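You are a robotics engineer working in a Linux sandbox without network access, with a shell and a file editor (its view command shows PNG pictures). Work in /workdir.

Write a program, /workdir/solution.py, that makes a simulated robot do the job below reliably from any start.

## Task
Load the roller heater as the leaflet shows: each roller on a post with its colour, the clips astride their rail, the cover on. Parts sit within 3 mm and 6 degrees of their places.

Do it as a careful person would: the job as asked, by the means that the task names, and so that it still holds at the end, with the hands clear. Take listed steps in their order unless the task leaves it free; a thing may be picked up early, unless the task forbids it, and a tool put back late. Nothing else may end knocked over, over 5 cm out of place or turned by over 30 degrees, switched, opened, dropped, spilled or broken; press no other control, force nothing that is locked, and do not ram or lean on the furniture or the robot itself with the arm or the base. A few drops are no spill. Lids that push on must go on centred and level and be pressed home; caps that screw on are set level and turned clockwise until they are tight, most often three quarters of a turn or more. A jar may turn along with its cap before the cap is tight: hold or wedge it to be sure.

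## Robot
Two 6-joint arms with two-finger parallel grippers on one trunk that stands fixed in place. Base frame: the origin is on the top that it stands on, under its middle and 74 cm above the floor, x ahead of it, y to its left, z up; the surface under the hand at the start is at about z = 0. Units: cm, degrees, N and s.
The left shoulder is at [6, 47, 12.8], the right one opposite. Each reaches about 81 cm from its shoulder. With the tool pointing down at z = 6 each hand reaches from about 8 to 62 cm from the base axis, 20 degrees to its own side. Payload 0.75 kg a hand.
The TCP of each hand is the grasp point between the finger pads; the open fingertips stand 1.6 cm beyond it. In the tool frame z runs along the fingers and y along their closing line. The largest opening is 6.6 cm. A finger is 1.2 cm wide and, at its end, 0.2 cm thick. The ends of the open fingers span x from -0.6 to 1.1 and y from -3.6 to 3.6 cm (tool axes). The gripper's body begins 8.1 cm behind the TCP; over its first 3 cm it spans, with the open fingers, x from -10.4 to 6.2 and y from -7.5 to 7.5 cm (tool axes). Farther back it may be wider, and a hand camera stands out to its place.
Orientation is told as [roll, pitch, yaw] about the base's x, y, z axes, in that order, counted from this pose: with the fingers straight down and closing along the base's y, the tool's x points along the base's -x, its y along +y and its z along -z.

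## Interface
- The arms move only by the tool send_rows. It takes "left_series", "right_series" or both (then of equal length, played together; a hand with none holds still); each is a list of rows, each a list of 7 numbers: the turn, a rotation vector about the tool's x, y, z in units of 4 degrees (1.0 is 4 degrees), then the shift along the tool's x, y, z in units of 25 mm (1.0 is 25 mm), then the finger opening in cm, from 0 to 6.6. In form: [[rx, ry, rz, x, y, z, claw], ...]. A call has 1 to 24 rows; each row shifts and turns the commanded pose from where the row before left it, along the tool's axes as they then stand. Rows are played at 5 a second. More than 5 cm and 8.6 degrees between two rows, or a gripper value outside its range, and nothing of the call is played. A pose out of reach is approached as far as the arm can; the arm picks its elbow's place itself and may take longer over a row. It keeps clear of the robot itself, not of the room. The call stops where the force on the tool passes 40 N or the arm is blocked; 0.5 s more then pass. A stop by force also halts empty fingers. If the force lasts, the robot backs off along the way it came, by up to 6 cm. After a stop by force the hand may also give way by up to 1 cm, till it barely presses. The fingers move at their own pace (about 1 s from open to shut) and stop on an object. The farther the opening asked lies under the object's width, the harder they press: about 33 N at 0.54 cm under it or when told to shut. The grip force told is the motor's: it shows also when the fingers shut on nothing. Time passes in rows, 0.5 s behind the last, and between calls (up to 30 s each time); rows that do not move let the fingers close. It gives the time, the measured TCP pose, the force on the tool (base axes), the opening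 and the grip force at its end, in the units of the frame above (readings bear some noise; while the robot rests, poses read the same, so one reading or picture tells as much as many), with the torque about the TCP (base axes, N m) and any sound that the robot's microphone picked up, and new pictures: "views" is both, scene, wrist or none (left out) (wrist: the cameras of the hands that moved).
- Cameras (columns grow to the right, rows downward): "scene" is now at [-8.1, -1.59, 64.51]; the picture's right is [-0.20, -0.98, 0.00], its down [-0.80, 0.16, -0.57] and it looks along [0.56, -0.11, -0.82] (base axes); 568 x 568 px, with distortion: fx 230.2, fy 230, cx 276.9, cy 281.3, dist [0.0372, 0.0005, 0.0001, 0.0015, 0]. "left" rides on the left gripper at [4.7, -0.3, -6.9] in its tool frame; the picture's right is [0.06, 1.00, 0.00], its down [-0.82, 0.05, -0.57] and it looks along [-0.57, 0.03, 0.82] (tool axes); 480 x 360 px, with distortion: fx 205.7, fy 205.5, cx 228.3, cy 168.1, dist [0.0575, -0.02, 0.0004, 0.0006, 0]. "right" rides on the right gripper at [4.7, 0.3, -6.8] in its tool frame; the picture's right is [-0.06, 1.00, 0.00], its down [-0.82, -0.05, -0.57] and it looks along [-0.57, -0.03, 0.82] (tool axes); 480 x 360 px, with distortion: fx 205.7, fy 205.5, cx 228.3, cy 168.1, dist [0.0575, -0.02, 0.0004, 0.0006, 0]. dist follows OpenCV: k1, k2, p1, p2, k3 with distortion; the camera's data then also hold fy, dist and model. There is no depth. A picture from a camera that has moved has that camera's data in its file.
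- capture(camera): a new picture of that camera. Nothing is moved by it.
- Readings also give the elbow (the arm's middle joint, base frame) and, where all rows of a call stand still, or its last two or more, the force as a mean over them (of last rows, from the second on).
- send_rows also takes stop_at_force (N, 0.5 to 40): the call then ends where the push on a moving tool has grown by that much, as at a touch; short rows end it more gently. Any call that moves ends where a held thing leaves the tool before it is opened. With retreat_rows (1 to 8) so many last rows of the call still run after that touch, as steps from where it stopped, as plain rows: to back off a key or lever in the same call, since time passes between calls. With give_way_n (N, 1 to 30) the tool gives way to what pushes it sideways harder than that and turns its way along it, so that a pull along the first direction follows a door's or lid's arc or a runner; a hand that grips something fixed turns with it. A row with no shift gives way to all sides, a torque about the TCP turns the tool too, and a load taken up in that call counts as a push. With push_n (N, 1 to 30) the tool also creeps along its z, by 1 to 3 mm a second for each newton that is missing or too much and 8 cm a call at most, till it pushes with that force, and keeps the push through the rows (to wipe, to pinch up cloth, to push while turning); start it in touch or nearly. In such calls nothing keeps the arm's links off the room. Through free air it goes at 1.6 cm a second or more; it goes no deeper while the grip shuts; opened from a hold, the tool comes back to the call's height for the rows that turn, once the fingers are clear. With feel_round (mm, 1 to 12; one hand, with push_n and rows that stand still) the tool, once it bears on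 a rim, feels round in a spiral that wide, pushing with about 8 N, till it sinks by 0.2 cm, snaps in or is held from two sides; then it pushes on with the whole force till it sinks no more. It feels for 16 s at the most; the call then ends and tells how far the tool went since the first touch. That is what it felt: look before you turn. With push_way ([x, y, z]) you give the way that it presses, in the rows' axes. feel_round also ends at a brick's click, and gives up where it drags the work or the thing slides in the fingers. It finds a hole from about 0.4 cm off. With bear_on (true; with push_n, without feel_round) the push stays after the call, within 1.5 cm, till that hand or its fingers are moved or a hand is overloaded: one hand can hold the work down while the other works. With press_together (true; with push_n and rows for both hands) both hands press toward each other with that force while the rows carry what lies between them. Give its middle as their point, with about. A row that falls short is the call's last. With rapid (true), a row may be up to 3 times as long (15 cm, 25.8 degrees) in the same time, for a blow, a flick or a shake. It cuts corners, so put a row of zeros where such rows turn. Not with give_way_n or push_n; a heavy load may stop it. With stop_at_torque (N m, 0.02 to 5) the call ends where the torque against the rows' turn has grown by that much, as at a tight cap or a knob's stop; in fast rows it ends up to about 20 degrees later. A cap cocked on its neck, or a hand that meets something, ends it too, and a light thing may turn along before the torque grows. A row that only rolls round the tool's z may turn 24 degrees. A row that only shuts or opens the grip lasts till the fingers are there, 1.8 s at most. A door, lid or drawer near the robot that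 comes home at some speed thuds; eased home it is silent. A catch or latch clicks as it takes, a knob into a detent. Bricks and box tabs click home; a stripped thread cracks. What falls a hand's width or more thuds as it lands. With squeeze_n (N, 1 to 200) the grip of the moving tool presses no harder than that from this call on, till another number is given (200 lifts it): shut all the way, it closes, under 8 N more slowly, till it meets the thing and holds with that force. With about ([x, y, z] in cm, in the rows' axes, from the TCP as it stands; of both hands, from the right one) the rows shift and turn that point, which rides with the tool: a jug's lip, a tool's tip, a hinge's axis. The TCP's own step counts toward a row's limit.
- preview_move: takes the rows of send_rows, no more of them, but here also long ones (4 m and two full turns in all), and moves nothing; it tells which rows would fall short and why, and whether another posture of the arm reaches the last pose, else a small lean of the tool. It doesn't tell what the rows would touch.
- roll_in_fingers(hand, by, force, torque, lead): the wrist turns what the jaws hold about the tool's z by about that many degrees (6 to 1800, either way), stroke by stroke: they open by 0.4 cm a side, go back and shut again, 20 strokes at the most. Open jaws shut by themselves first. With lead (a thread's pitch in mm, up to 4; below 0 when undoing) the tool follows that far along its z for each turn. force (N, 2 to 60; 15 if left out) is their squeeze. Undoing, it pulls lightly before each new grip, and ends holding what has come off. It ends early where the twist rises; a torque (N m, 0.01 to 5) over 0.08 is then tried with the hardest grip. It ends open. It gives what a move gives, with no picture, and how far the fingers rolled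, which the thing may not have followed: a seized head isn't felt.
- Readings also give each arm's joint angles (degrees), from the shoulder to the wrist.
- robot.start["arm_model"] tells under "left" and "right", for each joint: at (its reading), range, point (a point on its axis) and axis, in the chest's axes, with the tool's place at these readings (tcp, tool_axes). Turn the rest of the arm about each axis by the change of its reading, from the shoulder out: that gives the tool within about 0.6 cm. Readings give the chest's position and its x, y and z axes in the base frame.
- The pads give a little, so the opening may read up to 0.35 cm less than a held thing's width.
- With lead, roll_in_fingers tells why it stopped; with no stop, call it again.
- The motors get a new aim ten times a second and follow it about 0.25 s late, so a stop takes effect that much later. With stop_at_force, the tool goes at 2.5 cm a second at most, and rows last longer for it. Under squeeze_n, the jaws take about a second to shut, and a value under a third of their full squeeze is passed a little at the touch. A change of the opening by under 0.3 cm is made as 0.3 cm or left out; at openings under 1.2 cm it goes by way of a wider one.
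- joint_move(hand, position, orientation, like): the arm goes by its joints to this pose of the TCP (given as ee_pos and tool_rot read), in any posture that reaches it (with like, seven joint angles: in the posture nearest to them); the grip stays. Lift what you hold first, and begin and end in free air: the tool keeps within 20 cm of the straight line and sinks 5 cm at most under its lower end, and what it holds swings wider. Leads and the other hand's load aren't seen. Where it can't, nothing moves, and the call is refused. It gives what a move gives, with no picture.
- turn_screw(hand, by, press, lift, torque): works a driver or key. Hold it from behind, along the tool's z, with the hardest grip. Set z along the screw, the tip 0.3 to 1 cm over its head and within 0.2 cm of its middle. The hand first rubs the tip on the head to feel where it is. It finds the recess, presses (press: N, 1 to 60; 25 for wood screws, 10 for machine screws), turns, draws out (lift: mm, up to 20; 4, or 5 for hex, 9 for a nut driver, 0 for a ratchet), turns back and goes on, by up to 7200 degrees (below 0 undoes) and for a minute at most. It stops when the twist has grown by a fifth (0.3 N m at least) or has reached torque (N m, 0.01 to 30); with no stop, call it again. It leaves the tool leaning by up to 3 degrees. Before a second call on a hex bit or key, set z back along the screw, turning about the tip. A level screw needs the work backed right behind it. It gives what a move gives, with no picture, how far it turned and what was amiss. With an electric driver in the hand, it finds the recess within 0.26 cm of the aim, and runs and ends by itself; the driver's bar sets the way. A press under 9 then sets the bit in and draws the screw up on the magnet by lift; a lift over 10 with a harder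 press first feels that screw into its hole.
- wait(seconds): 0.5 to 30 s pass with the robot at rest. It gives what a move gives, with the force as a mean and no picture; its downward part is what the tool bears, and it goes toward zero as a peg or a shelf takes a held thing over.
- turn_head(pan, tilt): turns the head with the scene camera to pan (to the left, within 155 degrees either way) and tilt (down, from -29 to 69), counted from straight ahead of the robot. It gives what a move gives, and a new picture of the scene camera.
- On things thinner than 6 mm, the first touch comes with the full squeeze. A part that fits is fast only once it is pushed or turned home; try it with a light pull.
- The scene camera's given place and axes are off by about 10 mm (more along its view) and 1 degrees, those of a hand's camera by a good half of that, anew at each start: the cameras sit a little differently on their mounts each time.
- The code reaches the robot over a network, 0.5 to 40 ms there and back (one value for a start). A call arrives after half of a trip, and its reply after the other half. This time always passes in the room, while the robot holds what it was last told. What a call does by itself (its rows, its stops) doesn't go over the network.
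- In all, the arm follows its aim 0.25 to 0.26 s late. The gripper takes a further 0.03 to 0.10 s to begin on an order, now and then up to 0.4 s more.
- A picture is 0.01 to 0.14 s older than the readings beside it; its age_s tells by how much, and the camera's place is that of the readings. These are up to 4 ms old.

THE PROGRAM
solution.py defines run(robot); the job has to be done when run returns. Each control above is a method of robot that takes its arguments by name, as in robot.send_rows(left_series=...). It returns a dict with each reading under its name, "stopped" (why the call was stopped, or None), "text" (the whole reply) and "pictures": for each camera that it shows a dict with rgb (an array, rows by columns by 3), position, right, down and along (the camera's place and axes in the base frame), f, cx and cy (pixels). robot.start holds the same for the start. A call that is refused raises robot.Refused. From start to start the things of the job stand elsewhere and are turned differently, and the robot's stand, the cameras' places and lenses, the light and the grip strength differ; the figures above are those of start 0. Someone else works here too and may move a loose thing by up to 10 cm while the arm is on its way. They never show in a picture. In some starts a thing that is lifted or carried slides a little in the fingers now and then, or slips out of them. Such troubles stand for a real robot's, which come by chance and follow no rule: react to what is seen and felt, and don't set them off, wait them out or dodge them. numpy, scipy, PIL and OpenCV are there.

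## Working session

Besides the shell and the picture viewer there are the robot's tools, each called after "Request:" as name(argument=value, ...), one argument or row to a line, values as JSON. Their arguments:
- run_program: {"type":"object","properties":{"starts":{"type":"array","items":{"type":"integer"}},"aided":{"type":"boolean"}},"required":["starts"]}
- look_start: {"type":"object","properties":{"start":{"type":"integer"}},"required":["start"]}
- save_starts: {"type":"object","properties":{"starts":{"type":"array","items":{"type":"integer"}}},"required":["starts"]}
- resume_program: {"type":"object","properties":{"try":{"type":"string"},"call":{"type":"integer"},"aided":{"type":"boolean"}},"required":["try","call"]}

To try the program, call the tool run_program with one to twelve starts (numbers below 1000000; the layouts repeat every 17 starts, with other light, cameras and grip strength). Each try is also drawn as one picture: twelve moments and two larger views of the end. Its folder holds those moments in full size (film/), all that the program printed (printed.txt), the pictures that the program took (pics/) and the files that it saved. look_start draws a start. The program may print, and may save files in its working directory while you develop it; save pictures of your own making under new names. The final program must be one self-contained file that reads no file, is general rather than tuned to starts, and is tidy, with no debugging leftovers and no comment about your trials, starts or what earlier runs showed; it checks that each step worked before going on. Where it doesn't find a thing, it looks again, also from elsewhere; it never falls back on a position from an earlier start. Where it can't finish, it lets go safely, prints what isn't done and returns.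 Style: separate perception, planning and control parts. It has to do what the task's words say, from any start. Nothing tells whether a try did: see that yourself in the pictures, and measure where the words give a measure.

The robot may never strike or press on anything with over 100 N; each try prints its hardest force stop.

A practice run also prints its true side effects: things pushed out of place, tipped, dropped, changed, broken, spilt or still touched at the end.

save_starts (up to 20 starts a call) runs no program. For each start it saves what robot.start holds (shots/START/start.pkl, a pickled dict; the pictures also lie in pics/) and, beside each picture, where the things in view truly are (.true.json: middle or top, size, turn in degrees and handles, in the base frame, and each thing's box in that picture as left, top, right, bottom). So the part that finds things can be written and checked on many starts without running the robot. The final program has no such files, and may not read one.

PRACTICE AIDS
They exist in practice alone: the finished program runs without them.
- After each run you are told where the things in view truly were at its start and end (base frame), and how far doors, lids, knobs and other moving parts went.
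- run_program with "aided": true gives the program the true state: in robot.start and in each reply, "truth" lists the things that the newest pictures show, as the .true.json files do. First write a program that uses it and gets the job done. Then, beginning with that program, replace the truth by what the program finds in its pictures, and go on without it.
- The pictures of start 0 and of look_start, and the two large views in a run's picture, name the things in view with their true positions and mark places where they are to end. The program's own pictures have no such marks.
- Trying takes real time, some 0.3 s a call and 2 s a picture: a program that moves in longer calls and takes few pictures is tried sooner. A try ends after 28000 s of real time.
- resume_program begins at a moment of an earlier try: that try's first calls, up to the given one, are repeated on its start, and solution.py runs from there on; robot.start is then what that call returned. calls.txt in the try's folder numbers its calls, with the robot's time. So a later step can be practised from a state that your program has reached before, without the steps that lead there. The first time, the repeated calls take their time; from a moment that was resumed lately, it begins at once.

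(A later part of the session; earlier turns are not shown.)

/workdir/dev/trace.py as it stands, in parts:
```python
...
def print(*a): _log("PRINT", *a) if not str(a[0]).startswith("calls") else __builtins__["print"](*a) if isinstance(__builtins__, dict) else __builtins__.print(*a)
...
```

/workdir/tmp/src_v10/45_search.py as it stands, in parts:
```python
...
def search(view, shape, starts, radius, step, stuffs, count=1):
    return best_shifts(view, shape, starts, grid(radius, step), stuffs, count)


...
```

```bash
cd /workdir && cat > tmp/seen.py <<'E'
import glob,re,sys,numpy as np
N=r'(-?[\d.]+)'
for f in sorted(sum((glob.glob('runs/%s*/trace.txt'%p) for p in sys.argv[1:]),[])):
    print('==',f.split('/')[1]); seen=[]; slide=None; hist=[]; pitch=side=None
    for l in open(f):
        m=re.search(r"PLAN .*'clip', 'held'.*pitch (\d+)",l)
        if m: pitch=m[1]
        m=re.search(r'sidestep \[\S+ (\S+)',l)
        if m: side=m[1]
        m=re.search(r'pressed to .* max (\d+)',l)
        if m: hist.append(m[1])
        m=re.search(r'SEEN (1[0-3]) (None|\[%s %s \S+\]\[%s %s %s\] eye \[%s %s \S+\])'%((N,)*7),l)
        if m: seen.append('None' if m[2]=='None' else '(%s|y%s z%s e%s,%s)'%(m[3],m[6],m[7],m[8],m[9]))
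        m=re.search(r'^\s*(\d+)\s+SITS (1[0-3]) \[%s %s \S+\]\[%s %s %s\] n \d felt (\S+)'%((N,)*5),l)
        if m:
            s='%s s%s p%s a%s F%s felt%s => z%s y%s x%s t%s,%s  %s'%(m[1],m[2],pitch,side,'/'.join(hist[-3:-1]),m[8],m[7],m[6],m[5],m[3],m[4],''.join(seen))
            print(re.sub(r'(?<!\d)0\.','.',s).replace('-.0,','0,').replace('-.0)','0)')); seen=[]
E
python tmp/seen.py 043
```

```text
== 043_start121
534 s10 p0 a.00 F13/15 felt.14 => z.03 y.05 x-.05 t.1,.7  (1.4|y-.01 z.36 e.0,-.3)(-.6|y.03 z.03 e-.6,-.1)
586 s10 p0 a.04 F13/27 felt.61 => z.49 y-.03 x-.06 t-1.9,2.2  (-1.3|y-.12 z.79 e.0,-.3)(-2.3|y-.05 z.63 e-.6,-.1)
647 s10 p0 a.02 F13/13 felt.15 => z.00 y.05 x-.07 t-.8,1.3  (-1.1|y-.06 z.32 e0,-.3)(-1.5|y.02 z.06 e-.6,-.1)
708 s11 p8 a.00 F9/16 felt-.06 => z-.10 y.03 x-.04 t.7,.8  (.5|y-.12 z.28 e0,-.3)(-.7|y-.01 z.02 e-.6,0)
767 s11 p8 a.02 F9/27 felt.51 => z.46 y-.16 x-.06 t-8.5,.6  (-7.6|y-.29 z.84 e0,-.3)(-8.7|y-.16 z.68 e-.6,0)
814 s11 p8 a-.04 F8/8 felt.09 => z.03 y.08 x-.06 t-5.7,2.1  (-5.2|y-.11 z.54 e0,-.4)(-5.8|y.08 z.19 e-.6,0)
866 s11 p8 a-.02 F9/10 felt.21 => z.03 y.03 x-.06 t-4.8,1.3  (-3.9|y-.12 z.51 e0,-.3)(-5.0|y.03 z.16 e-.6,0)
919 s11 p8 a-.01 F8/9 felt.07 => z-.00 y.12 x-.06 t-3.1,1.3  (-2.7|y-.10 z.63 e0,-.3)(-3.9|y.09 z.09 e-.6,0)
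966 s12 p8 a.00 F9/10 felt-.05 => z-.03 y.11 x.03 t-1.2,-1.1  (-.7|y-.07 z.52 e0,-.3)(-1.9|y.09 z.05 e-.7,.0)
1018 s12 p8 a.08 F9/26 felt.4 => z.35 y-.06 x.01 t-8.8,-.7  (-9.0|y-.19 z.65 e0,-.3)(-8.8|y-.03 z.64 e-.7,.0)
1069 s12 p8 a.06 F7/8 felt.17 => z.08 y.02 x-.02 t-6.1,.2  (-2.9|y-.06 z.52 e0,-.4)(-7.7|y-.02 z.22 e-.7,.0)
1118 s12 p8 a.06 F9/9 felt.05 => z-.00 y.02 x.01 t-3.1,-.8  (-2.1|y-.13 z.47 e0,-.4)(-3.9|y-.00 z.11 e-.7,.0)
1173 s13 p8 a.00 F13/13 felt.01 => z-.04 y.05 x-.03 t-1.3,.8  (-1.1|y-.12 z.48 e0,-.3)(-1.5|y.02 z.11 e-.6,0)
1217 s13 p8 a.03 F11/26 felt.6 => z.51 y-.21 x-.06 t-7.9,1.7  (-5.7|y-.31 z1.01 e0,-.3)(-8.6|y-.23 z.67 e-.6,0)
1269 s13 p8 a-.05 F10/13 felt.23 => z.14 y.04 x.00 t-7.5,.2  (-6.2|y-.08 z.54 e0,-.3)(-8.8|y-.01 z.40 e-.6,0)
1321 s13 p8 a-.04 F10/23 felt.26 => z.15 y-.00 x-.04 t-9.4,1.9  (-8.2|y-.16 z.67 e.0,-.3)(-9.3|y-.02 z.41 e-.6,0)
1368 s13 p8 a-.04 F11/13 felt.19 => z.08 y.05 x-.05 t-6.3,2.1  (-5.2|y-.14 z.67 e0,-.3)(-6.6|y.03 z.31 e-.6,0)
1420 s13 p8 a-.03 F13/14 felt.06 => z-.01 y.07 x-.06 t-2.7,1.5  (-2.0|y-.09 z.58 e0,-.3)(-3.2|y.03 z.13 e-.6,0)
== 043_start124
504 s10 p16 a.00 F7/8 felt-.08 => z-.05 y-.04 x.02 t-1.5,-1.0  (-.7|y-.04 z.05 e.0,-.4)(-1.2|y-.04 z-.02 e-.7,.0)
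565 s10 p16 a-.03 F8/15 feltNone => z.50 y-.13 x.01 t-4.7,-.6  (-3.9|y-.12 z.54 e0,-.4)(-5.3|y-.14 z.60 e-.7,.0)
617 s10 p16 a-.08 F8/8 felt-.12 => z-.03 y.02 x.03 t-2.0,-1.0  (-.7|y.01 z.13 e.0,-.4)(-2.1|y.01 z.01 e-.7,.0)
671 s11 p8 a.00 F15/15 felt-.05 => z-.06 y-.02 x.03 t-3.2,-1.7  (-2.0|y-.13 z.34 e.0,-.3)(-3.3|y-.00 z-.08 e.6,-.1)
729 s11 p8 a-.02 F14/14 felt.06 => z-.01 y-.02 x.03 t-3.2,-.7  (-1.2|y-.09 z.33 e0,-.3)(-3.2|y-.02 z.00 e.6,-.1)
794 s12 p0 a.00 F16/27 felt.54 => z.45 y-.12 x-.01 t-5.1,-.0  (-4.7|y-.13 z.56 e0,-.3)(-4.9|y-.10 z.49 e.7,.2)
819 s12 p0 a.00 F16/27 feltNone => z1.11 y-.54 x-.01 t-9.2,-.7  (-8.7|y-.53 z1.10 e.0,-.2)(-9.0|y-.53 z1.12 e.7,.2)
874 s12 p0 a-.30 F17/27 felt.79 => z.84 y.23 x-.00 t-4.1,-.0  (-3.0|y.17 z1.16 e0,-.3)(-4.4|y.19 z.78 e.7,.2)
894 s12 p0 a-.30 F17/27 feltNone => z.81 y.34 x-.03 t-3.9,.6  (-3.0|y.24 z1.30 e.0,-.2)(-4.0|y.30 z.71 e.7,.2)
920 s12 p0 a-.30 F17/27 feltNone => z1.42 y.42 x-.00 t-1.9,-.8  (-1.9|y.42 z1.42 e.0,-.2)NoneNone
947 s12 p0 a-.30 F17/27 feltNone => z1.25 y.33 x.02 t-5.2,.1  (-5.2|y.33 z1.25 e.0,-.2)NoneNone
1014 s12 p10 a-.03 F27/27 feltNone => z-.01 y.04 x.02 t-3.4,-.9  (-2.6|y-.01 z.28 e-.1,-.3)(-4.4|y.01 z.02 e.6,.1)
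1069 s13 p16 a.00 F9/27 felt.44 => z.55 y-.17 x.00 t-5.6,.6  (-4.9|y-.24 z.76 e.0,-.4)(-5.9|y-.22 z.63 e.6,-.4)
1124 s13 p16 a-.12 F13/13 felt.08 => z.20 y-.00 x.00 t-10.8,-.6  (-4.8|y-.02 z.55 e0,-.4)(-12.9|y-.09 z.47 e.6,-.2)
1179 s13 p16 a-.12 F12/12 felt.14 => z.19 y.01 x.01 t-9.6,.8  (-7.9|y-.08 z.50 e.0,-.4)(-10.5|y-.07 z.36 e.6,-.2)
1230 s13 p16 a-.12 F12/12 felt.05 => z.12 y-.03 x.03 t-7.2,.0  (-5.6|y-.13 z.47 e.0,-.4)(-7.8|y-.09 z.22 e.6,-.3)
1290 s13 p16 a-.13 F16/16 felt.11 => z.20 y-.04 x.00 t-10.3,1.3  (-5.5|y-.06 z.54 e.0,-.4)(-11.9|y-.12 z.41 e.6,-.3)
1349 s13 p16 a-.13 F7/7 felt.16 => z.19 y.07 x-.00 t-8.9,.3  (-4.9|y.01 z.52 e0,-.4)(-10.5|y-.04 z.44 e.6,-.3)
1405 s13 p16 a-.12 F10/11 felt.06 => z.15 y.03 x.02 t-7.8,.0  (-7.1|y-.09 z.46 e.0,-.4)(-8.3|y-.03 z.23 e.6,-.3)
1464 s13 p16 a-.12 F12/12 felt.07 => z.14 y-.02 x.02 t-8.1,-.4  (-6.6|y-.12 z.49 e.0,-.4)(-8.9|y-.10 z.27 e.6,-.3)
== 043_start125
470 s10 p0 a.00 F8/8 felt.07 => z-.04 y.02 x-.05 t0,.9  (-.3|y-.04 z.23 e0,-.3)(-.4|y-.01 z-.04 e-.6,.1)
527 s10 p0 a.02 F7/7 felt.12 => z-.03 y.04 x-.06 t.7,1.0  (1.5|y-.06 z.43 e0,-.3)(.1|y.00 z-.03 e-.6,.1)
578 s11 p8 a.00 F6/6 felt-.01 => z-.05 y.12 x.06 t-1.2,-1.8  (-.2|y-.08 z.58 e0,-.3)(-1.0|y.13 z-.02 e.6,-.1)
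633 s11 p8 a.09 F8/8 felt.16 => z.04 y.01 x.02 t-4.2,-.4  (-.9|y-.13 z.75 e0,-.3)(-4.5|y-.02 z.14 e.7,-.1)
686 s12 p0 a.00 F10/12 felt.16 => z.00 y.09 x.06 t-1.9,-1.2  (-1.2|y-.00 z.53 e0,-.3)(-3.1|y.03 z.06 e.6,.1)
742 s12 p0 a.07 F10/13 felt.24 => z.08 y-.03 x.09 t-3.7,-1.5  (-2.6|y-.08 z.54 e-.1,-.3)(-4.1|y-.08 z.20 e.6,.0)
823 s13 p0 a.00 F16/17 felt.07 => z-.02 y.01 x.05 t-1.6,-1.4  (-1.2|y-.14 z.57 e0,-.3)(-1.3|y-.03 z.10 e.6,-.3)
886 s13 p0 a.01 F17/23 feltNone => z.10 y-.02 x.05 t-4.8,-1.4  (-3.6|y-.15 z.80 e0,-.3)(-5.2|y-.09 z.16 e.6,-.3)
951 s13 p0 a.00 F16/16 felt.12 => z.01 y.06 x.06 t-1.7,-1.3  (-1.6|y-.11 z.53 e0,-.3)(-1.9|y.06 z.04 e.6,-.3)
== 043_start127
478 s13 p24 a.00 F9/12 felt-.14 => z-.03 y-.08 x-.01 t.5,.1  (-.0|y-.09 z.01 e0,-.5)(-.0|y-.12 z-.01 e-.6,.1)
541 s13 p24 a.06 F9/17 felt.73 => z.55 y-.19 x-.05 t-6.2,1.0  (-7.0|y-.29 z.65 e0,-.5)(-3.8|y-.11 z.49 e-.6,.1)
594 s13 p24 a.14 F9/9 felt.02 => z.09 y-.03 x.00 t-5.4,-.4  (-4.2|y-.04 z.22 e0,-.5)(-7.5|y-.11 z.15 e-.6,.1)
645 s13 p24 a.15 F7/9 felt.03 => z.00 y.06 x.01 t-2.3,.0  (-3.9|y-.06 z.12 e0,-.5)(-1.5|y.10 z.11 e-.6,.1)
701 s12 p16 a.00 F8/8 felt.03 => z-.11 y.11 x-.04 t-1.5,1.3  (-.6|y-.07 z.31 e0,-.4)(-.6|y.16 z-.02 e-.6,-.1)
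757 s12 p16 a-.08 F10/10 felt.14 => z.02 y.02 x-.01 t-6.4,1.1  (-5.2|y-.20 z.47 e0,-.4)(-5.1|y.09 z.28 e-.6,-.1)
816 s12 p16 a-.09 F9/23 felt.45 => z.37 y-.01 x.00 t-5.0,.1  (-6.0|y-.29 z.76 e0,-.4)(-4.3|y.06 z.53 e-.6,-.1)
866 s12 p16 a-.09 F5/5 felt.16 => z.08 y.06 x-.01 t-7.4,.3  (-6.4|y-.21 z.68 e0,-.4)(-6.9|y.06 z.33 e-.6,-.1)
926 s12 p16 a-.10 F9/9 felt.13 => z.01 y.02 x-.01 t-5.6,.3  (-5.3|y-.22 z.42 e0,-.4)(-5.2|y.06 z.19 e-.6,-.2)
981 s12 p16 a-.10 F9/27 felt.45 => z.38 y-.12 x-.03 t-6.9,.8  (-5.9|y-.30 z.70 e0,-.4)(-6.6|y-.07 z.51 e-.6,-.2)
1051 s12 p16 a-.08 F10/25 felt.43 => z.21 y.05 x.01 t-4.4,-.6  (-6.0|y-.26 z.68 e0,-.4)(-3.2|y.08 z.38 e-.7,-.1)
1119 s11 p0 a.00 F10/11 felt-.06 => z-.06 y.05 x-.01 t-1.5,.8  (-2.1|y-.07 z.40 e0,-.3)(-1.7|y.02 z.02 e-.6,0)
1175 s11 p0 a-.03 F11/17 feltNone => z.57 y.22 x.03 t4.5,.8  (3.2|y.08 z1.02 e0,-.3)(4.1|y.18 z.63 e-.6,0)
1233 s11 p0 a-.13 F17/12 feltNone => z.54 y-.06 x-.02 t-1.4,1.3  (-1.6|y-.13 z.74 e0,-.2)(-1.7|y-.06 z.65 e-.6,.0)
1290 s11 p0 a-.11 F10/11 felt.11 => z-.01 y.08 x.03 t1.5,-.8  (3.0|y.05 z.34 e0,-.3)(1.7|y.07 z.06 e.6,0)
1343 s10 p8 a.00 F16/16 felt-.01 => z-.04 y.01 x-.01 t-.6,.4  (-1.3|y-.18 z.47 e0,-.3)(-.5|y-.10 z.14 e-.6,-.4)
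1404 s10 p8 a-.01 F16/26 felt.52 => z.52 y-.20 x.01 t-5.3,-.5  (-2.6|y-.24 z.73 e0,-.3)(-5.3|y-.30 z.77 e-.6,-.4)
1463 s10 p8 a.08 F17/17 felt.13 => z.06 y.05 x-.04 t-3.4,.6  (-4.4|y-.10 z.40 e0,-.3)(-2.9|y-.03 z.23 e-.6,-.4)
```

```bash
cd /workdir && ls && wc -l src/*.py && cat dev/build.sh && cat src/90_job.py
```

```text
dev
pics
runs
shots
solution.py
src
start0
tmp
   164 src/10_geometry.py
    99 src/20_shape.py
   202 src/30_things.py
   186 src/40_view.py
    57 src/45_search.py
   235 src/50_find.py
    71 src/55_calib.py
   133 src/60_table.py
   294 src/70_plan.py
   248 src/80_arm.py
   496 src/90_job.py
  2185 total
#!/bin/bash
cd /workdir; cat src/*.py > solution.py; [ "$1" = final ] || cat dev/trace.py >> solution.py; python3 -c "exec(open('solution.py').read())" && wc -l solution.py
FINGERTIP = np.array([0.3, 0.0, 1.75])
MOST_REPAIRS = 7  # how often a part that doesn't sit home is set right
DECK_POINTS = np.array(list(itertools.product(np.arange(-13, 13.1, 0.5), np.arange(-7, 7.1, 0.5), [DECK_TOP])))


class Scout:
    """Moves the cameras about to find the heater and the parts, one hand over the table at a time."""

    def __init__(self, robot, table):
        self.robot, self.table, self.out = robot, table, set(HANDS)
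        self.arms = {hand: Arm(robot, hand) for hand in HANDS}
        self.models = {hand: arm.model for hand, arm in self.arms.items()}
        self.calibrated, self.heater_lost = False, False

    def park(self, hand):
        arm = self.arms[hand]
        arm.rise(CARRY, FINGERTIP)
        arm.travel(tool_pose((24, 45 * SIDE[hand], 26)))
        self.out.discard(hand)

    def park_both(self):
        for hand in sorted(self.out):
            self.park(hand)

    def take_turn(self, hand):
        for other in self.out - {hand}:
            self.park(other)
        self.out.add(hand)
        return self.arms[hand]

    def look(self, arm):
        view = arm.look()
        if self.calibrated:
            self.table.bare |= looks_like_wood(view, CELLS)
        return view

    def look_from(self, hand, tool):
        arm = self.take_turn(hand)
        arm.opening = FULLY_OPEN
        arm.travel(tool)
        return self.look(arm)

    # ---- The heater ----

    def locate_heater(self):
        """Find the heater with the head's camera, the hands out of the way."""
        self.park_both()
        for pan, tilt in ((0, 58), (-20, 52), (20, 52), (0, 45)):
            picture = self.robot.turn_head(pan=pan, tilt=tilt)["pictures"]["scene"]
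            fit = find_heater(View(picture, read_camera_pose(picture), SCENE_DOUBT), self.table.loaded)
            if fit:
                self.table.heater = on_table(fit.pose)
                return
        raise Setback("the heater is not to be seen")

    def regain_heater(self):
        """Find the heater with the head's camera, then closely with that of an empty hand."""
        self.locate_heater()
        table = self.table
        for hand in (hand for hand in HANDS if not table.hold or hand != table.hold.hand):
            for tool in heater_vantages(self.models[hand], table.heater, 3):
                fit = find_heater(self.look_from(hand, tool), table.loaded, table.heater, 5, 15)
                if fit:
                    table.heater, self.heater_lost = on_table(fit.pose), False
                    return
        raise Setback("the hands' cameras did not find the heater")

    def calibrate(self):
        """Learn where the cameras sit and how far the joints' readings are off, from views of the heater."""
        table, sightings = self.table, []
        self.locate_heater()
        for hand, arm in self.arms.items():
            arm.model.reset()
            arm.goal = arm.tool
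            arm.settle()
            if not arm.model.fit_mount(self.robot.start["pictures"][hand], self.robot.start[hand + "_gripper_width"]):
                arm.model.fit_mount(arm.picture(), arm.width)
        for hand in HANDS:
            for tool in heater_vantages(self.models[hand], table.heater, 6):
                fit = find_heater_askew(self.look_from(hand, tool), table.loaded, table.heater)
                if fit:
                    sightings.append((hand, self.arms[hand].q, fit))
        if min(sum(hand == sighting[0] for sighting in sightings) for hand in HANDS) < 4:
            raise Setback("the hands' cameras did not find the heater")
        table.heater, misses = calibrate(self.models, sightings, table.heater)
        for arm in self.arms.values():
            arm.goal, arm.model.doubt = arm.tool, CAMERA_DOUBT
        if misses.max() > 5:
            raise Setback("the views of the heater disagree")
        self.calibrated = True

    def sight_heater(self, view, loaded):
        """Make sure that the heater still is where it was. Returns its pose as this view has it."""
        table, was = self.table, self.table.heater
        fit = fit_heater(view, loaded, was) or find_heater(view, loaded, was, 12, 35)
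        if not fit:
            self.heater_lost = True
            raise Setback("the heater is not where it was")
        table.heater = on_table(fit.pose)
        if apart(table.heater, was) > 1.5:
            raise Setback("the heater has moved")
        return fit.pose

    # ---- The parts ----

    def note_standing(self, view):
        table = self.table
        for kind in table.missing():
            for place, doubt in find_standing(view.without(kind.stuff, table.things()), kind):
                if not table.on_heater(place[:3, 3]):
                    table.note(Part(kind, place, doubt))

    def examine(self, kind, point):
        """Look from several sides for a part that lies any way up near a point. Returns the views."""
        views = [self.look_from(hand, tool) for hand, tool in stations_round(self.models, point)]
        things = self.table.things(self.table.loose)
        place = find_fallen([view.without(kind.stuff, things) for view in views], kind, point, things)
        if place is not None:
            self.table.note(Part(kind, place))
        for view in views:
            self.note_standing(view)
        return views

    def best_lead(self, views, examined):
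        """The (kind, point) at which most views show a missing part's colour that nothing known explains."""
        table, leads = self.table, []
        for kind, view in itertools.product(table.missing(), views):
            view = view.without(kind.stuff, table.things(table.loose))
            leads += [(kind, point) for floor in (FOOT, AMONG_POSTS) for point in find_stains(view, kind, floor)
                      if table.on_heater(point) == (floor == AMONG_POSTS)
                      and all(np.linalg.norm(point - other) > 2.5 for other in examined)]
        return max(leads, key=lambda lead: sum(np.linalg.norm(lead[1] - point) < 3 for _, point in leads), default=None)

    def survey(self):
        """Look over the table, first where a part was lost, until every part that is still needed is known."""
        table, examined = self.table, []
        lost, table.lost = table.lost, None
        views = self.examine(*lost) if lost else []
        for stations in ([], *survey_rounds(self.models)):
            for hand, tool in stations:
                if table.missing():
                    views.append(self.look_from(hand, tool))
                    self.note_standing(views[-1])
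            for _ in range(3):
                lead = self.best_lead(views[-8:], examined)
                if lead:
                    examined.append(lead[1])
                    self.examine(*lead)

    def sight_part(self, arm, part, radius, swing):
        """Look at a loose part again and make sure that it still is where it was."""
        view, was = self.look(arm), part.place
        fit = find_part(view, part.kind, was, radius, swing, self.table.things())
        if not fit:
            self.table.lose(part.kind, was)
            self.note_standing(view)
            raise Setback(f"a {part.kind.name} is not where it was")
        part.seen_at(right_way_up([view], part.kind, fit.pose, 0.6))
        change = inverse(was) @ part.place
        if apart(part.place, was) > 1.0 or change[2, 2] < 0.9 or not part.kind.round and abs(change[0, 0]) < 0.8:
            if fit.score < 0.85:  # a fallen part can look much like a standing one from one side
                self.table.lose(part.kind, part.place)
            raise Setback(f"a {part.kind.name} has moved")

    def sight_hold(self, arm, hold):
        """Look at the part in the hand. Returns the view with that part masked, or None if it isn't recognised."""
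        view, was, kind = self.look(arm), hold.grasp, hold.kind
        if arm.width < 0.4:
            raise Setback(f"the {kind.name} has slipped out of the hand")
        fit = find_held(view, kind, arm.tool, was, self.table.things())
        if not fit or abs(arm.width - was.width) > 0.4:
            hold.held_by(was._replace(makeshift=True))
            return None
        hold.held_by(was._replace(tool=inverse(fit.pose) @ arm.tool))
        if differ(hold.grasp.tool, was.tool, 0.8, 8):
            raise Setback(f"the {kind.name} has shifted in the hand")
        view.mask(apply(fit.pose, kind.shape.points[kind.shape.stuff != CLEAR]), convex=True)
        return view

    def sight_seated(self, view, move, heater=None):
        """The part's pose and the camera's place in the frame of its seat, or None if it isn't to be seen there.

        The heater's pose serves where the view doesn't show the heater well.
        """
        table, kind, loaded = self.table, move.part.kind, self.table.loaded | {move.slot}
        if kind is not COVER:
            fit = fit_heater(view, loaded, table.heater) or find_heater(view, loaded, table.heater, 2, 5)
            heater = fit.pose if fit else heater
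        if heater is None:
            return None
        seat = heater @ move.place
        fit = find_seated(view, kind, seat, [(heater_shape(table.loaded), heater)])
        return fit and (inverse(seat) @ fit.pose, apply(inverse(seat), view.eye))

    def sight_from_above(self, move):
        """Look at a seat from where the hand has let go of its part, or else from along the fingers' line."""
        table, arm = self.table, self.take_turn(move.hand)
        tool = table.heater @ move.place @ move.grasp.tool
        if apart(arm.tool, tool) < 2 and arm.opening > move.grasp.width:
            sighting = self.sight_seated(self.look(arm), move, table.heater)
            if sighting:
                return sighting
        arm.opening = move.grasp.width + RELEASE_MARGIN
        arm.travel(drawn_back(tool, 7.5), move.grasp.pinch)
        view = self.look(arm)
        sighting = self.sight_seated(view, move, table.heater)
        if not sighting and move.part.kind is not COVER:
            self.sight_heater(view, table.loaded)
        return sighting

    def sight_from_aside(self, move):
        """Look across the rail, from where a clip's height and lean show best."""
        for hand, tool in side_stations(self.models, self.table, move.slot, move.hand):
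            sighting = self.sight_seated(self.look_from(hand, tool), move)
            if sighting:
                return [sighting]
        return []


class Job:
    """Moves the parts one by one, and takes stock after every step.

    unchecked   the move whose part may be on its seat but has not been seen there yet
    felt        how high over its seat that part was felt to stop
    attempt     the tool pose that the present step is meant to reach
    faults      what is amiss with parts that could not be set right, by slot
    errors      how far along the rail from its aim a clip has landed at the tries that failed, by slot
    """

    def __init__(self, robot):
        self.table, self.troubles = Table(), (Setback, robot.Refused, ValueError)
        self.scout = Scout(robot, self.table)
        self.planner = Planner(self.scout.models, self.table)
        self.unchecked, self.felt, self.attempt = None, None, None
        self.repairs, self.faults, self.errors = Counter(), {}, defaultdict(list)

    # ---- Picking ----

    def grip(self, arm, kind, grasp, place):
        """Come down on a part and close the fingers on it."""
        if arm.lower(place @ grasp.tool, grasp.pinch, way_up=way_up(place @ grasp.tool)) > 0.6:
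            raise Setback(f"the fingers did not get down to the {kind.name}")
        arm.set_fingers(0.0)
        if abs(arm.width - grasp.width) > 0.4:
            raise Setback(f"the fingers missed the {kind.name}")
        self.table.hold, self.table.lost = Hold(kind, arm.hand, grasp, place), None

    def lift(self, arm, hold):
        place = arm.tool @ hold.place
        arm.rise(aloft(hold.kind, place)[2, 3], hold.foot)

    def pick(self, arm, move):
        part, grasp, kind = move.part, move.grasp, move.part.kind
        tool = self.attempt = part.place @ move.pick_turn @ grasp.tool
        over = kind.span(part.place)[1] + 1.0 - apply(tool, FINGERTIP)[2]
        rise = max(CARRY + 1 - apply(tool, FINGERTIP)[2], over + 2)
        arm.opening = grasp.width + PICK_MARGIN
        if tilt_of(tool) > 150:
            arm.travel(roomy(arm.hand, drawn_back(tool, rise)), grasp.pinch)
            self.scout.sight_part(arm, part, 2.0, 12)
        hover = shifted(part.place @ move.pick_turn @ grasp.tool, over * way_up(tool))
        arm.travel(shifted(hover, (rise - over) * Z), grasp.pinch)
        arm.lower(hover, grasp.pinch, within=0.4)
        self.scout.sight_part(arm, part, 1.2, 0)
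        self.table.lose(kind, part.place)
        self.grip(arm, kind, grasp, part.place @ move.pick_turn)
        if kind is CLIP and self.table.on_heater(part.middle):
            self.draw_off(arm, self.table.hold)
        else:
            self.lift(arm, self.table.hold)

    # ---- Placing ----

    def let_go(self, arm, margin):
        self.table.hold = None
        arm.set_fingers(arm.width + margin)
        arm.rise(max(CARRY + 1, apply(arm.tool, FINGERTIP)[2] + 4.5), FINGERTIP)

    def put_down(self, arm, hold, place):
        """Put the held part down on the table."""
        self.attempt = place @ hold.grasp.tool
        arm.travel(aloft(hold.kind, place) @ hold.grasp.tool, hold.foot)
        self.scout.sight_hold(arm, hold)
        arm.lower(shifted(place, 0.6 * Z) @ hold.grasp.tool, hold.foot)
        height = arm.press(shifted(place, -0.6 * Z) @ hold.grasp.tool, hold.foot, 4) - 0.6
        arm.relax()
        if height > FOOT + 0.7:
            raise Setback(f"something is in the way where the {hold.kind.name} is to be put down")
        self.table.note(Part(hold.kind, arm.tool @ hold.place))
        self.let_go(arm, PICK_MARGIN)

    def aim(self, arm, hold, place):
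        """Look at the held part and at the heater. Returns the tool's pose with the part in that place."""
        view = self.scout.sight_hold(arm, hold)
        if not view:
            raise Setback(f"the {hold.kind.name} is not in the hand as it should be")
        if hold.kind is COVER:
            view.unveil(apply(self.table.heater, DECK_POINTS))
        return self.scout.sight_heater(view, self.table.loaded) @ place @ hold.grasp.tool

    def come_over(self, arm, hold, place):
        """Bring the held part down to a look's distance over its post, rail or deck. Returns the aim from there."""
        home = self.aim(arm, hold, place)
        if hold.kind is CLIP:
            arm.lock(shifted(home, 1.3 * Z), hold.foot)
        arm.lower(shifted(home, (hold.kind.entry + 1.1) * Z), hold.foot, within=0.4)
        return self.aim(arm, hold, place)

    def touch_down(self, arm, hold, home):
        """Go down the rest of the way. A clip stays where its teeth first meet the rail, so it needs the most care."""
        if hold.kind is CLIP:
            arm.lock(arm.tool, hold.foot)
            arm.creep(shifted(home, (CLIP.entry - 0.25) * Z), hold.foot)
        else:
            for height in (0.6, 0.25):
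                arm.lower(shifted(home, (hold.kind.entry + height) * Z), hold.foot, within=0.25)

    def enter(self, arm, hold, place):
        """Bring the held part from above onto its post, rail or deck. Returns the tool's pose with the part home."""
        kind = hold.kind
        for _ in range(4):
            home = self.come_over(arm, hold, place)
            if np.linalg.norm(arm.miss(home, hold.foot)[:2]) < 0.3:
                self.touch_down(arm, hold, home)
                if self.press_to(arm, home, max(kind.entry - 0.9, 0.1), kind.resistance) < 0.35:
                    return home
                arm.relax()
            arm.rise(place[2, 3] + kind.entry + 3, hold.foot)
        raise Setback(f"the {kind.name} does not go into its place")

    def press_to(self, arm, home, height, force):
        """Press the held part down to that height over its seat. Returns the height left."""
        return arm.press(shifted(home, height * Z), self.table.hold.foot, min(force, FIRM))

    def press_home(self, arm, hold, home, extra):
        """Press the held part down until it takes that much more force than it took to slide, and let go."""
        if hold.kind is CLIP:  # it slides in the fingers until their tips bear on its shoulders
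            home = shifted(home, (CLIP_SHOULDER - apply(hold.grasp.tool, [TIP_NEAR, TIP_FAR])[:, 2].min()) * Z)
        self.press_to(arm, home, 0.12, FIRM)
        self.felt = self.press_to(arm, home, -0.8, max(arm.pushes) + extra) - 0.8
        arm.relax()
        self.let_go(arm, RELEASE_MARGIN)

    def seat(self, arm, hold, move):
        seat = self.table.heater @ move.place
        self.attempt = seat @ hold.grasp.tool
        arm.travel(aloft(hold.kind, seat) @ hold.grasp.tool, hold.foot)
        self.unchecked, self.felt = move, None
        home = self.enter(arm, hold, shifted(move.place, sidestep(self.errors[move.slot]) * Y))
        self.press_home(arm, hold, home, 6)

    def draw_off(self, arm, hold):
        """Take the held clip off the rail again: once its teeth stand on a divider, no push brings it home."""
        start, self.felt = arm.tool, None
        clear = shifted(start, (DECK_TOP + CLIP.entry + 0.8 - apply(start, hold.foot)[2]) * Z)
        if arm.rock_up(clear, hold.foot, self.table.heater[:3, 0]) > 0.2:
            arm.press(start, hold.foot, 6)
            arm.relax()
            raise Setback("the clip does not come off its rail")
        self.unchecked = None
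        self.lift(arm, hold)

    def check_seated(self, move):
        """See that the part that was put in last sits home, and set it right if it doesn't."""
        table, kind, sighting = self.table, move.part.kind, self.scout.sight_from_above(move)
        if not sighting:
            self.unchecked = None
            table.lose(kind, table.heater @ move.place)
            raise Setback(f"the {kind.name} is not on its seat")
        sits = merged(kind, [sighting, *(self.scout.sight_from_aside(move) if kind is CLIP else [])], self.felt)
        self.faults.pop(move.slot, None)
        if sits[2, 3] > 0.24 or tilt_of(sits) > kind.lean:
            self.faults[move.slot] = f"is {sits[2, 3]:.1f} cm high and tilted by {tilt_of(sits):.0f} degrees"
        if move.slot not in self.faults or self.repairs[move.slot] == MOST_REPAIRS:
            table.loaded, self.unchecked = table.loaded | {move.slot}, None
        else:
            self.repairs[move.slot] += 1
            self.repair(move, sits)

    def repair(self, move, sits):
        """Press a roller home again; take a clip or the cover off, to be put on anew."""
        table, kind, arm = self.table, move.part.kind, self.scout.take_turn(move.hand)
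        seat = table.heater @ move.place
        if kind is COVER:
            table.loose, self.unchecked = [Part(kind, seat @ sits)], None
            return
        place = seat @ upright(*apply(sits, kind.shape.middle) - kind.shape.middle)
        arm.opening = move.grasp.width + RELEASE_MARGIN
        arm.travel(shifted(place @ move.grasp.tool, 5.5 * Z), move.grasp.pinch)
        self.grip(arm, kind, move.grasp, place)
        if kind is CLIP:
            errors = self.errors[move.slot]
            errors.append(sits[1, 3] * move.place[1, 1] - sidestep(errors))
            self.draw_off(arm, table.hold)
        else:
            self.press_home(arm, table.hold, seat @ move.grasp.tool, 12)

    # ---- The whole job ----

    def engaged(self, arm, hold):
        """Whether the held part is on its post or rail already."""
        if not self.unchecked:
            return False
        x, y, z = apply(inverse(self.table.heater @ self.unchecked.place) @ arm.tool, hold.foot)
        return np.hypot(x, y) < 1.0 and z < hold.kind.entry - 0.55

    def recover(self):
        """Find out whether a hand still holds its part, and bring the hands up to where they can move freely."""
        for hand in sorted(self.scout.out):
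            arm, hold = self.scout.arms[hand], self.table.hold
            if hold and hold.hand == hand:
                arm.set_fingers(0.0)
                if arm.width < 0.4:
                    self.table.lose(hold.kind, arm.tool @ hold.place, 15)
                elif not self.engaged(arm, hold):
                    self.unchecked = None
                    self.lift(arm, hold)
                    arm.settle()
                    continue
            if arm.opening == 0:
                self.let_go(arm, RELEASE_MARGIN)
            arm.rise(CARRY + 1, FINGERTIP)
            arm.settle()

    def move_a_part(self):
        """Pick up the next part, or place the one that is held."""
        table, move = self.table, self.planner.next_move()
        if not move and not table.hold:
            table.loose = []
            raise Setback("no hand can bring the next part to its place")
        arm = self.scout.take_turn(move.hand if move else table.hold.hand)
        if not table.hold:
            self.pick(arm, move)
        elif move and move.slot is not None:
            self.seat(arm, table.hold, move)
        else:
            self.put_down(arm, table.hold, move.place if move else table.hold.origin)

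    def advance(self):
        """Take the next step."""
        table, scout = self.table, self.scout
        if not scout.calibrated:
            scout.calibrate()
        elif scout.heater_lost:
            scout.regain_heater()
        elif self.unchecked:
            self.check_seated(self.unchecked)
        elif not table.hold and table.missing() and (table.lost or not table.candidates()):
            scout.survey()
            if not table.candidates():
                raise Setback("not found: " + ", ".join(kind.name for kind in table.missing()))
        else:
            self.move_a_part()

    def work(self):
        """Take steps until the heater is loaded or the steps lead nowhere."""
        setbacks, steps, shaken = Counter(), 0, False
        while self.table.open_slots() and steps < 50 and max(setbacks.values(), default=0) < 5:
            done, steps, self.attempt = len(self.table.loaded), steps + 1, None
            try:
                if shaken:
                    self.recover()
                    shaken = False
                self.advance()
            except self.troubles as setback:
                print(setback)
                setbacks[str(setback)] += 1
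                self.table.mishaps += [] if self.attempt is None else [self.attempt]
                shaken = True
            if len(self.table.loaded) > done:
                setbacks, steps = Counter(), 0

    def wind_up(self):
        """Put down what is still held, take the hands clear, and tell what isn't done."""
        for _ in range(4):
            try:
                self.recover()
                hold = self.table.hold
                if hold:
                    self.put_down(self.scout.take_turn(hold.hand), hold, hold.origin)
                self.scout.park_both()
                break
            except self.troubles as setback:
                print(setback)
        for kind, count in self.table.needed().items():
            print(f"not done: {count} x {kind.name} not in place")
        for slot, fault in self.faults.items():
            print(f"not done: a {SLOTS[slot][0].name} {fault}")


def run(robot):
    job = Job(robot)
    try:
        job.work()
    finally:
        job.wind_up()
```

```bash
cd /workdir && cat src/80_arm.py
```

```text
# =============================================================================
# Control
# =============================================================================

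FIRM, SQUEEZE = 26.0, 28.0  # the hardest push and the grip, in newtons


class Setback(Exception):
    """A step did not work; the job takes stock before it goes on."""


def waypoints(start, end):
    """Poses from start to end, each within one row's limits of the one before."""
    change = to_twist(inverse(start) @ end)
    count = int(max(np.degrees(np.linalg.norm(change[:3])) / 8.2, np.linalg.norm(change[3:]) / 4.5)) + 1
    return [start @ from_twist(change * (k + 1) / count) for k in range(count)]


def row(start, end, opening):
    step = to_twist(inverse(start) @ end)
    return np.r_[np.degrees(step[:3]) / 4, step[3:] / 2.5, opening].tolist()


class Arm:
    """Brings one hand to true poses, learning on the way by how much each joint trails its command.

    The bias corrects the sag and the friction that are expected, and is learnt in free air. In
    contact the soft joints serve as springs: thrust is the deflection that gives the push, and
    strain makes up for the rest of their lag but fades, so that the hand follows a guide.
    For the finest work the other joints are locked, and only the shoulder's lift and the wrist move.
    """

    FINE, COARSE = [1, 3, 4], [0, 2, 5]
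    GAIN = np.array([0.7, 0.9, 0.7, 0.7, 0.7, 0.7])
    COMPLIANCE = 32.8 / np.array([80, 250, 250, 45, 45, 10])  # degrees that a joint gives way, per N cm / degree

    def __init__(self, robot, hand):
        self.robot, self.hand, self.opening = robot, hand, FULLY_OPEN
        reading = read_tool_pose(robot.start, hand)
        self.model = HandModel(hand, inverse(reading) @ read_camera_pose(robot.start["pictures"][hand]))
        self.read(robot.start)
        self.goal, self.heading, self.bias, self.drags = self.tool, np.zeros(6), np.zeros((2, 6)), [5.0]
        self.command = forward_kinematics(hand, self.q + self.trail())
        self.unload()

    @property
    def tool(self):
        return self.model.tool(self.q)

    @property
    def load(self):
        """What bears the hand up, beyond the friction that the readings show on the way down."""
        return self.force[2] - np.median(self.drags[-9:])

    def read(self, reply):
        self.reading, self.q = reply, inverse_kinematics(self.hand, read_tool_pose(reply, self.hand))
        self.width, self.force = reply[self.hand + "_gripper_width"], np.array(reply[self.hand + "_wrist_force"])

    def unload(self):
        self.thrust, self.strain, self.pushes, self.locked = np.zeros(6), np.zeros(6), [0.0], None

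    def lock(self, tool, point):
        """Keep the coarse joints as they are in that pose: their jerks would throw the point aside."""
        self.locked = self.model.joints(within_reach(self.model, tool, apply(tool, point)))
        self.heading[self.COARSE] = 0, 0.4, 0

    def slopes(self, point):
        """How that point of the tool moves with a degree of each joint."""
        return np.array([apply(self.model.tool(self.q + step) - self.tool, point) for step in np.eye(6)])

    def attainable(self, goal, point):
        """The goal, leant about that point of the tool where reach is short or joints are locked."""
        target = apply(goal, point)
        if self.locked is None:
            return within_reach(self.model, goal, target)
        q, slopes = self.locked.copy(), self.slopes(point)[self.FINE]
        for _ in range(4):
            q[self.FINE] += np.linalg.solve(slopes.T, target - apply(self.model.tool(q), point))
        return self.model.tool(q)

    def trail(self):
        """By how much the joints trail through weight and friction."""
        reach = np.linalg.norm(self.goal[:2, 3] - shoulder(self.hand)[:2])
        sag, friction = self.bias + [[0, 0.25 - 0.035 * reach, -0.6, 0, -0.25, 0],
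                                     [0.12, 0.42 + 0.014 * reach, 0.5, 0.1, 0.24, 0.15]]
        return sag + self.heading * friction

    def learn(self, lag):
        self.bias = self.bias + lag / 2 * [np.ones(6), self.heading]

    def play(self, commands, **options):
        """Send commanded poses as rows."""
        path = [self.command]
        for command in commands:
            path += waypoints(path[-1], command)
        for first in range(0, len(path) - 1, 24):
            piece = path[first:first + 25]
            rows = [row(start, end, self.opening) for start, end in zip(piece, piece[1:])]
            reply = self.robot.send_rows(**{self.hand + "_series": rows}, **options)
            self.command = piece[-1]
            self.read(reply)
            if reply["stopped"] or "out of reach" in reply["text"]:
                self.resume_from(reply)
        astray = to_twist(inverse(self.command) @ read_tool_pose(reply, self.hand))
        if np.linalg.norm(astray[:3]) > np.radians(12) or np.linalg.norm(astray[3:]) > 7:
            self.resume_from(reply)
        return reply

    def resume_from(self, reply):
        self.command, self.goal, self.bias = read_tool_pose(reply, self.hand), self.tool, np.zeros((2, 6))
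        self.unload()
        raise Setback(f"the {self.hand} arm stopped short: {reply['stopped'] or 'out of reach'}")

    def set_joints(self, command):
        """Send a nearby commanded pose as a joint move, which holds its aim better than a row. Tells if it went."""
        angles = Rotation.from_matrix(command[:3, :3] @ TOOL_DOWN).as_euler("xyz", degrees=True)
        like = np.insert(inverse_kinematics(self.hand, command), 2, 0)
        try:
            reply = self.robot.joint_move(hand=self.hand, position=command[:3, 3].tolist(),
                                          orientation=angles.tolist(), like=like.tolist())
        except self.robot.Refused:
            return False
        self.command = command
        self.read(reply)
        if reply["stopped"]:
            self.resume_from(reply)
        return True

    def settle(self):
        """Command the very pose that is read: at the start and after a stop the command is known only roughly."""
        if self.set_joints(read_tool_pose(self.reading, self.hand)):
            self.goal = self.tool

    def follow(self, goals, point):
        """Move that point of the tool through true poses. Returns the joints' lag."""
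        commands, wanted = [], self.q
        for goal in goals:
            self.goal = self.attainable(goal, point)
            last, wanted = wanted, self.model.joints(self.goal)
            self.heading = np.clip(self.heading + 8 * (wanted - last), -1, 1)
            commands.append(forward_kinematics(self.hand, wanted + self.trail() + self.thrust + self.strain))
        if self.locked is None or not self.set_joints(commands[-1]):
            self.play(commands)
        return self.GAIN * (wanted - self.q)

    def miss(self, goal, point):
        """The shift that would bring that point of the tool to where the goal has it."""
        return apply(goal, point) - apply(self.tool, point)

    def travel(self, goal, point=np.zeros(3)):
        """Swing over to a pose that is clear of everything."""
        self.bias = np.zeros((2, 6))
        self.learn(0.5 * self.follow(swing(self.model, self.goal, self.attainable(goal, point)), point))

    def lower(self, goal, point, within=0.15, way_up=Z):
        """Come down on the goal through free air, or until the hand meets something. Returns the height left."""
        for _ in range(16):
            height = -self.miss(goal, point)[2]
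            if height < within:
                break
            step = min(height, max(0.7, 0.55 * (height - 0.5)))
            lag = self.follow([shifted(goal, (height - step) * way_up)], point)
            if self.load > 6:
                break
            self.learn(lag)
            if height + self.miss(goal, point)[2] > 0.45:
                self.drags.append(max(self.force[2], self.drags[0]))
        return -self.miss(goal, point)[2]

    def creep(self, goal, point):
        """Come down the last of the way in short steps, each only while that point is right over its place."""
        for _ in range(14):
            miss = self.miss(goal, point)
            if -miss[2] < 0.12:
                break
            step = 0.35 if np.linalg.norm(miss[:2]) < 0.08 else 0.0
            lag = self.follow([shifted(goal, max(-miss[2] - step, 0) * Z)], point)
            if self.load > 6:
                break
            self.learn(0.7 * lag)

    def press(self, goal, point, force):
        """Go down toward the goal along a guide, until it takes that force. Returns the height left."""
        slopes = self.slopes(point)[:, 2]
        give = self.COMPLIANCE * slopes
        high, low = (self.model.joints(self.attainable(shifted(goal, rise * Z), point)) for rise in (0.1, 0))
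        for _ in range(40):
            height, push = -self.miss(goal, point)[2], self.pushes[-1]
            if height < 0.12 or push > force or push > 15 and np.linalg.norm(self.force) > 36:
                break
            stride = np.interp(push, (2, 7), (0.7, 0.25)) if self.locked is None else 0.25
            target = shifted(goal, max(height - stride, 0) * Z)
            lag = self.follow([target], point)
            short = -self.miss(target, point)[2]
            self.pushes.append(max(push + 1.2 * short / (slopes @ give), 0))
            self.thrust = -self.pushes[-1] * give
            self.strain = 0.7 * self.strain + lag + self.GAIN * 10 * (high - low) * short
        return -self.miss(goal, point)[2]

    def relax(self):
        """Stop pressing or pulling, and stay where the hand has got to, without springing back."""
        self.goal, self.heading = self.tool, 0.6 * self.heading
        self.unload()
        self.follow([self.goal], np.zeros(3))

    def rock_up(self, goal, point, axis):
        """Work a tight part up toward the goal by rocking it about that point. Returns the height left.

        A plain pull would lift the light thing that the part sits on. Near the goal the pull is
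        eased, so that the hand gets there only once that thing no longer hangs on the part.
        """
        rolls = [Rotation.from_rotvec(np.radians(angle) * axis).as_matrix() for angle in (2.5, *5 * (5, 0, -5, 0))]
        pull = 0.9
        for _ in range(24):
            height = self.miss(goal, point)[2]
            if height < 0:
                break
            pulled = shifted(goal, min(pull - height, 0.45) * Z)
            self.follow([turned_about(pulled, R, apply(pulled, point)) for R in rolls], point)
            left = self.miss(goal, point)[2]
            self.strain += self.GAIN * (self.model.joints(shifted(goal, -left * Z)) - self.q)
            pull = np.clip(pull + 0.2 - (height - left), 0.6, 1.8)
        self.relax()
        return self.miss(goal, point)[2]

    def rise(self, height, point=np.zeros(3)):
        """Go straight up, gently at first, until that point of the tool is at the height."""
        start = self.goal
        self.unload()
        for _ in range(3):
            low = apply(self.tool, point)[2]
            if low > height - 0.5:
                return
            heights = np.r_[low + 0.1, low + 0.35, np.linspace(low, height, int((height - low) / 1.2) + 2)[1:]]
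            self.learn(self.follow([shifted(start, rise * Z) for rise in heights - apply(start, point)[2]], point))

    def set_fingers(self, opening):
        self.opening = min(opening, FULLY_OPEN)
        self.play([self.command] * 2, squeeze_n=SQUEEZE)

    def picture(self):
        return self.play([self.command], views="wrist")["pictures"][self.hand]

    def look(self):
        picture = self.picture()
        return self.model.view(picture, self.q, self.width)
```

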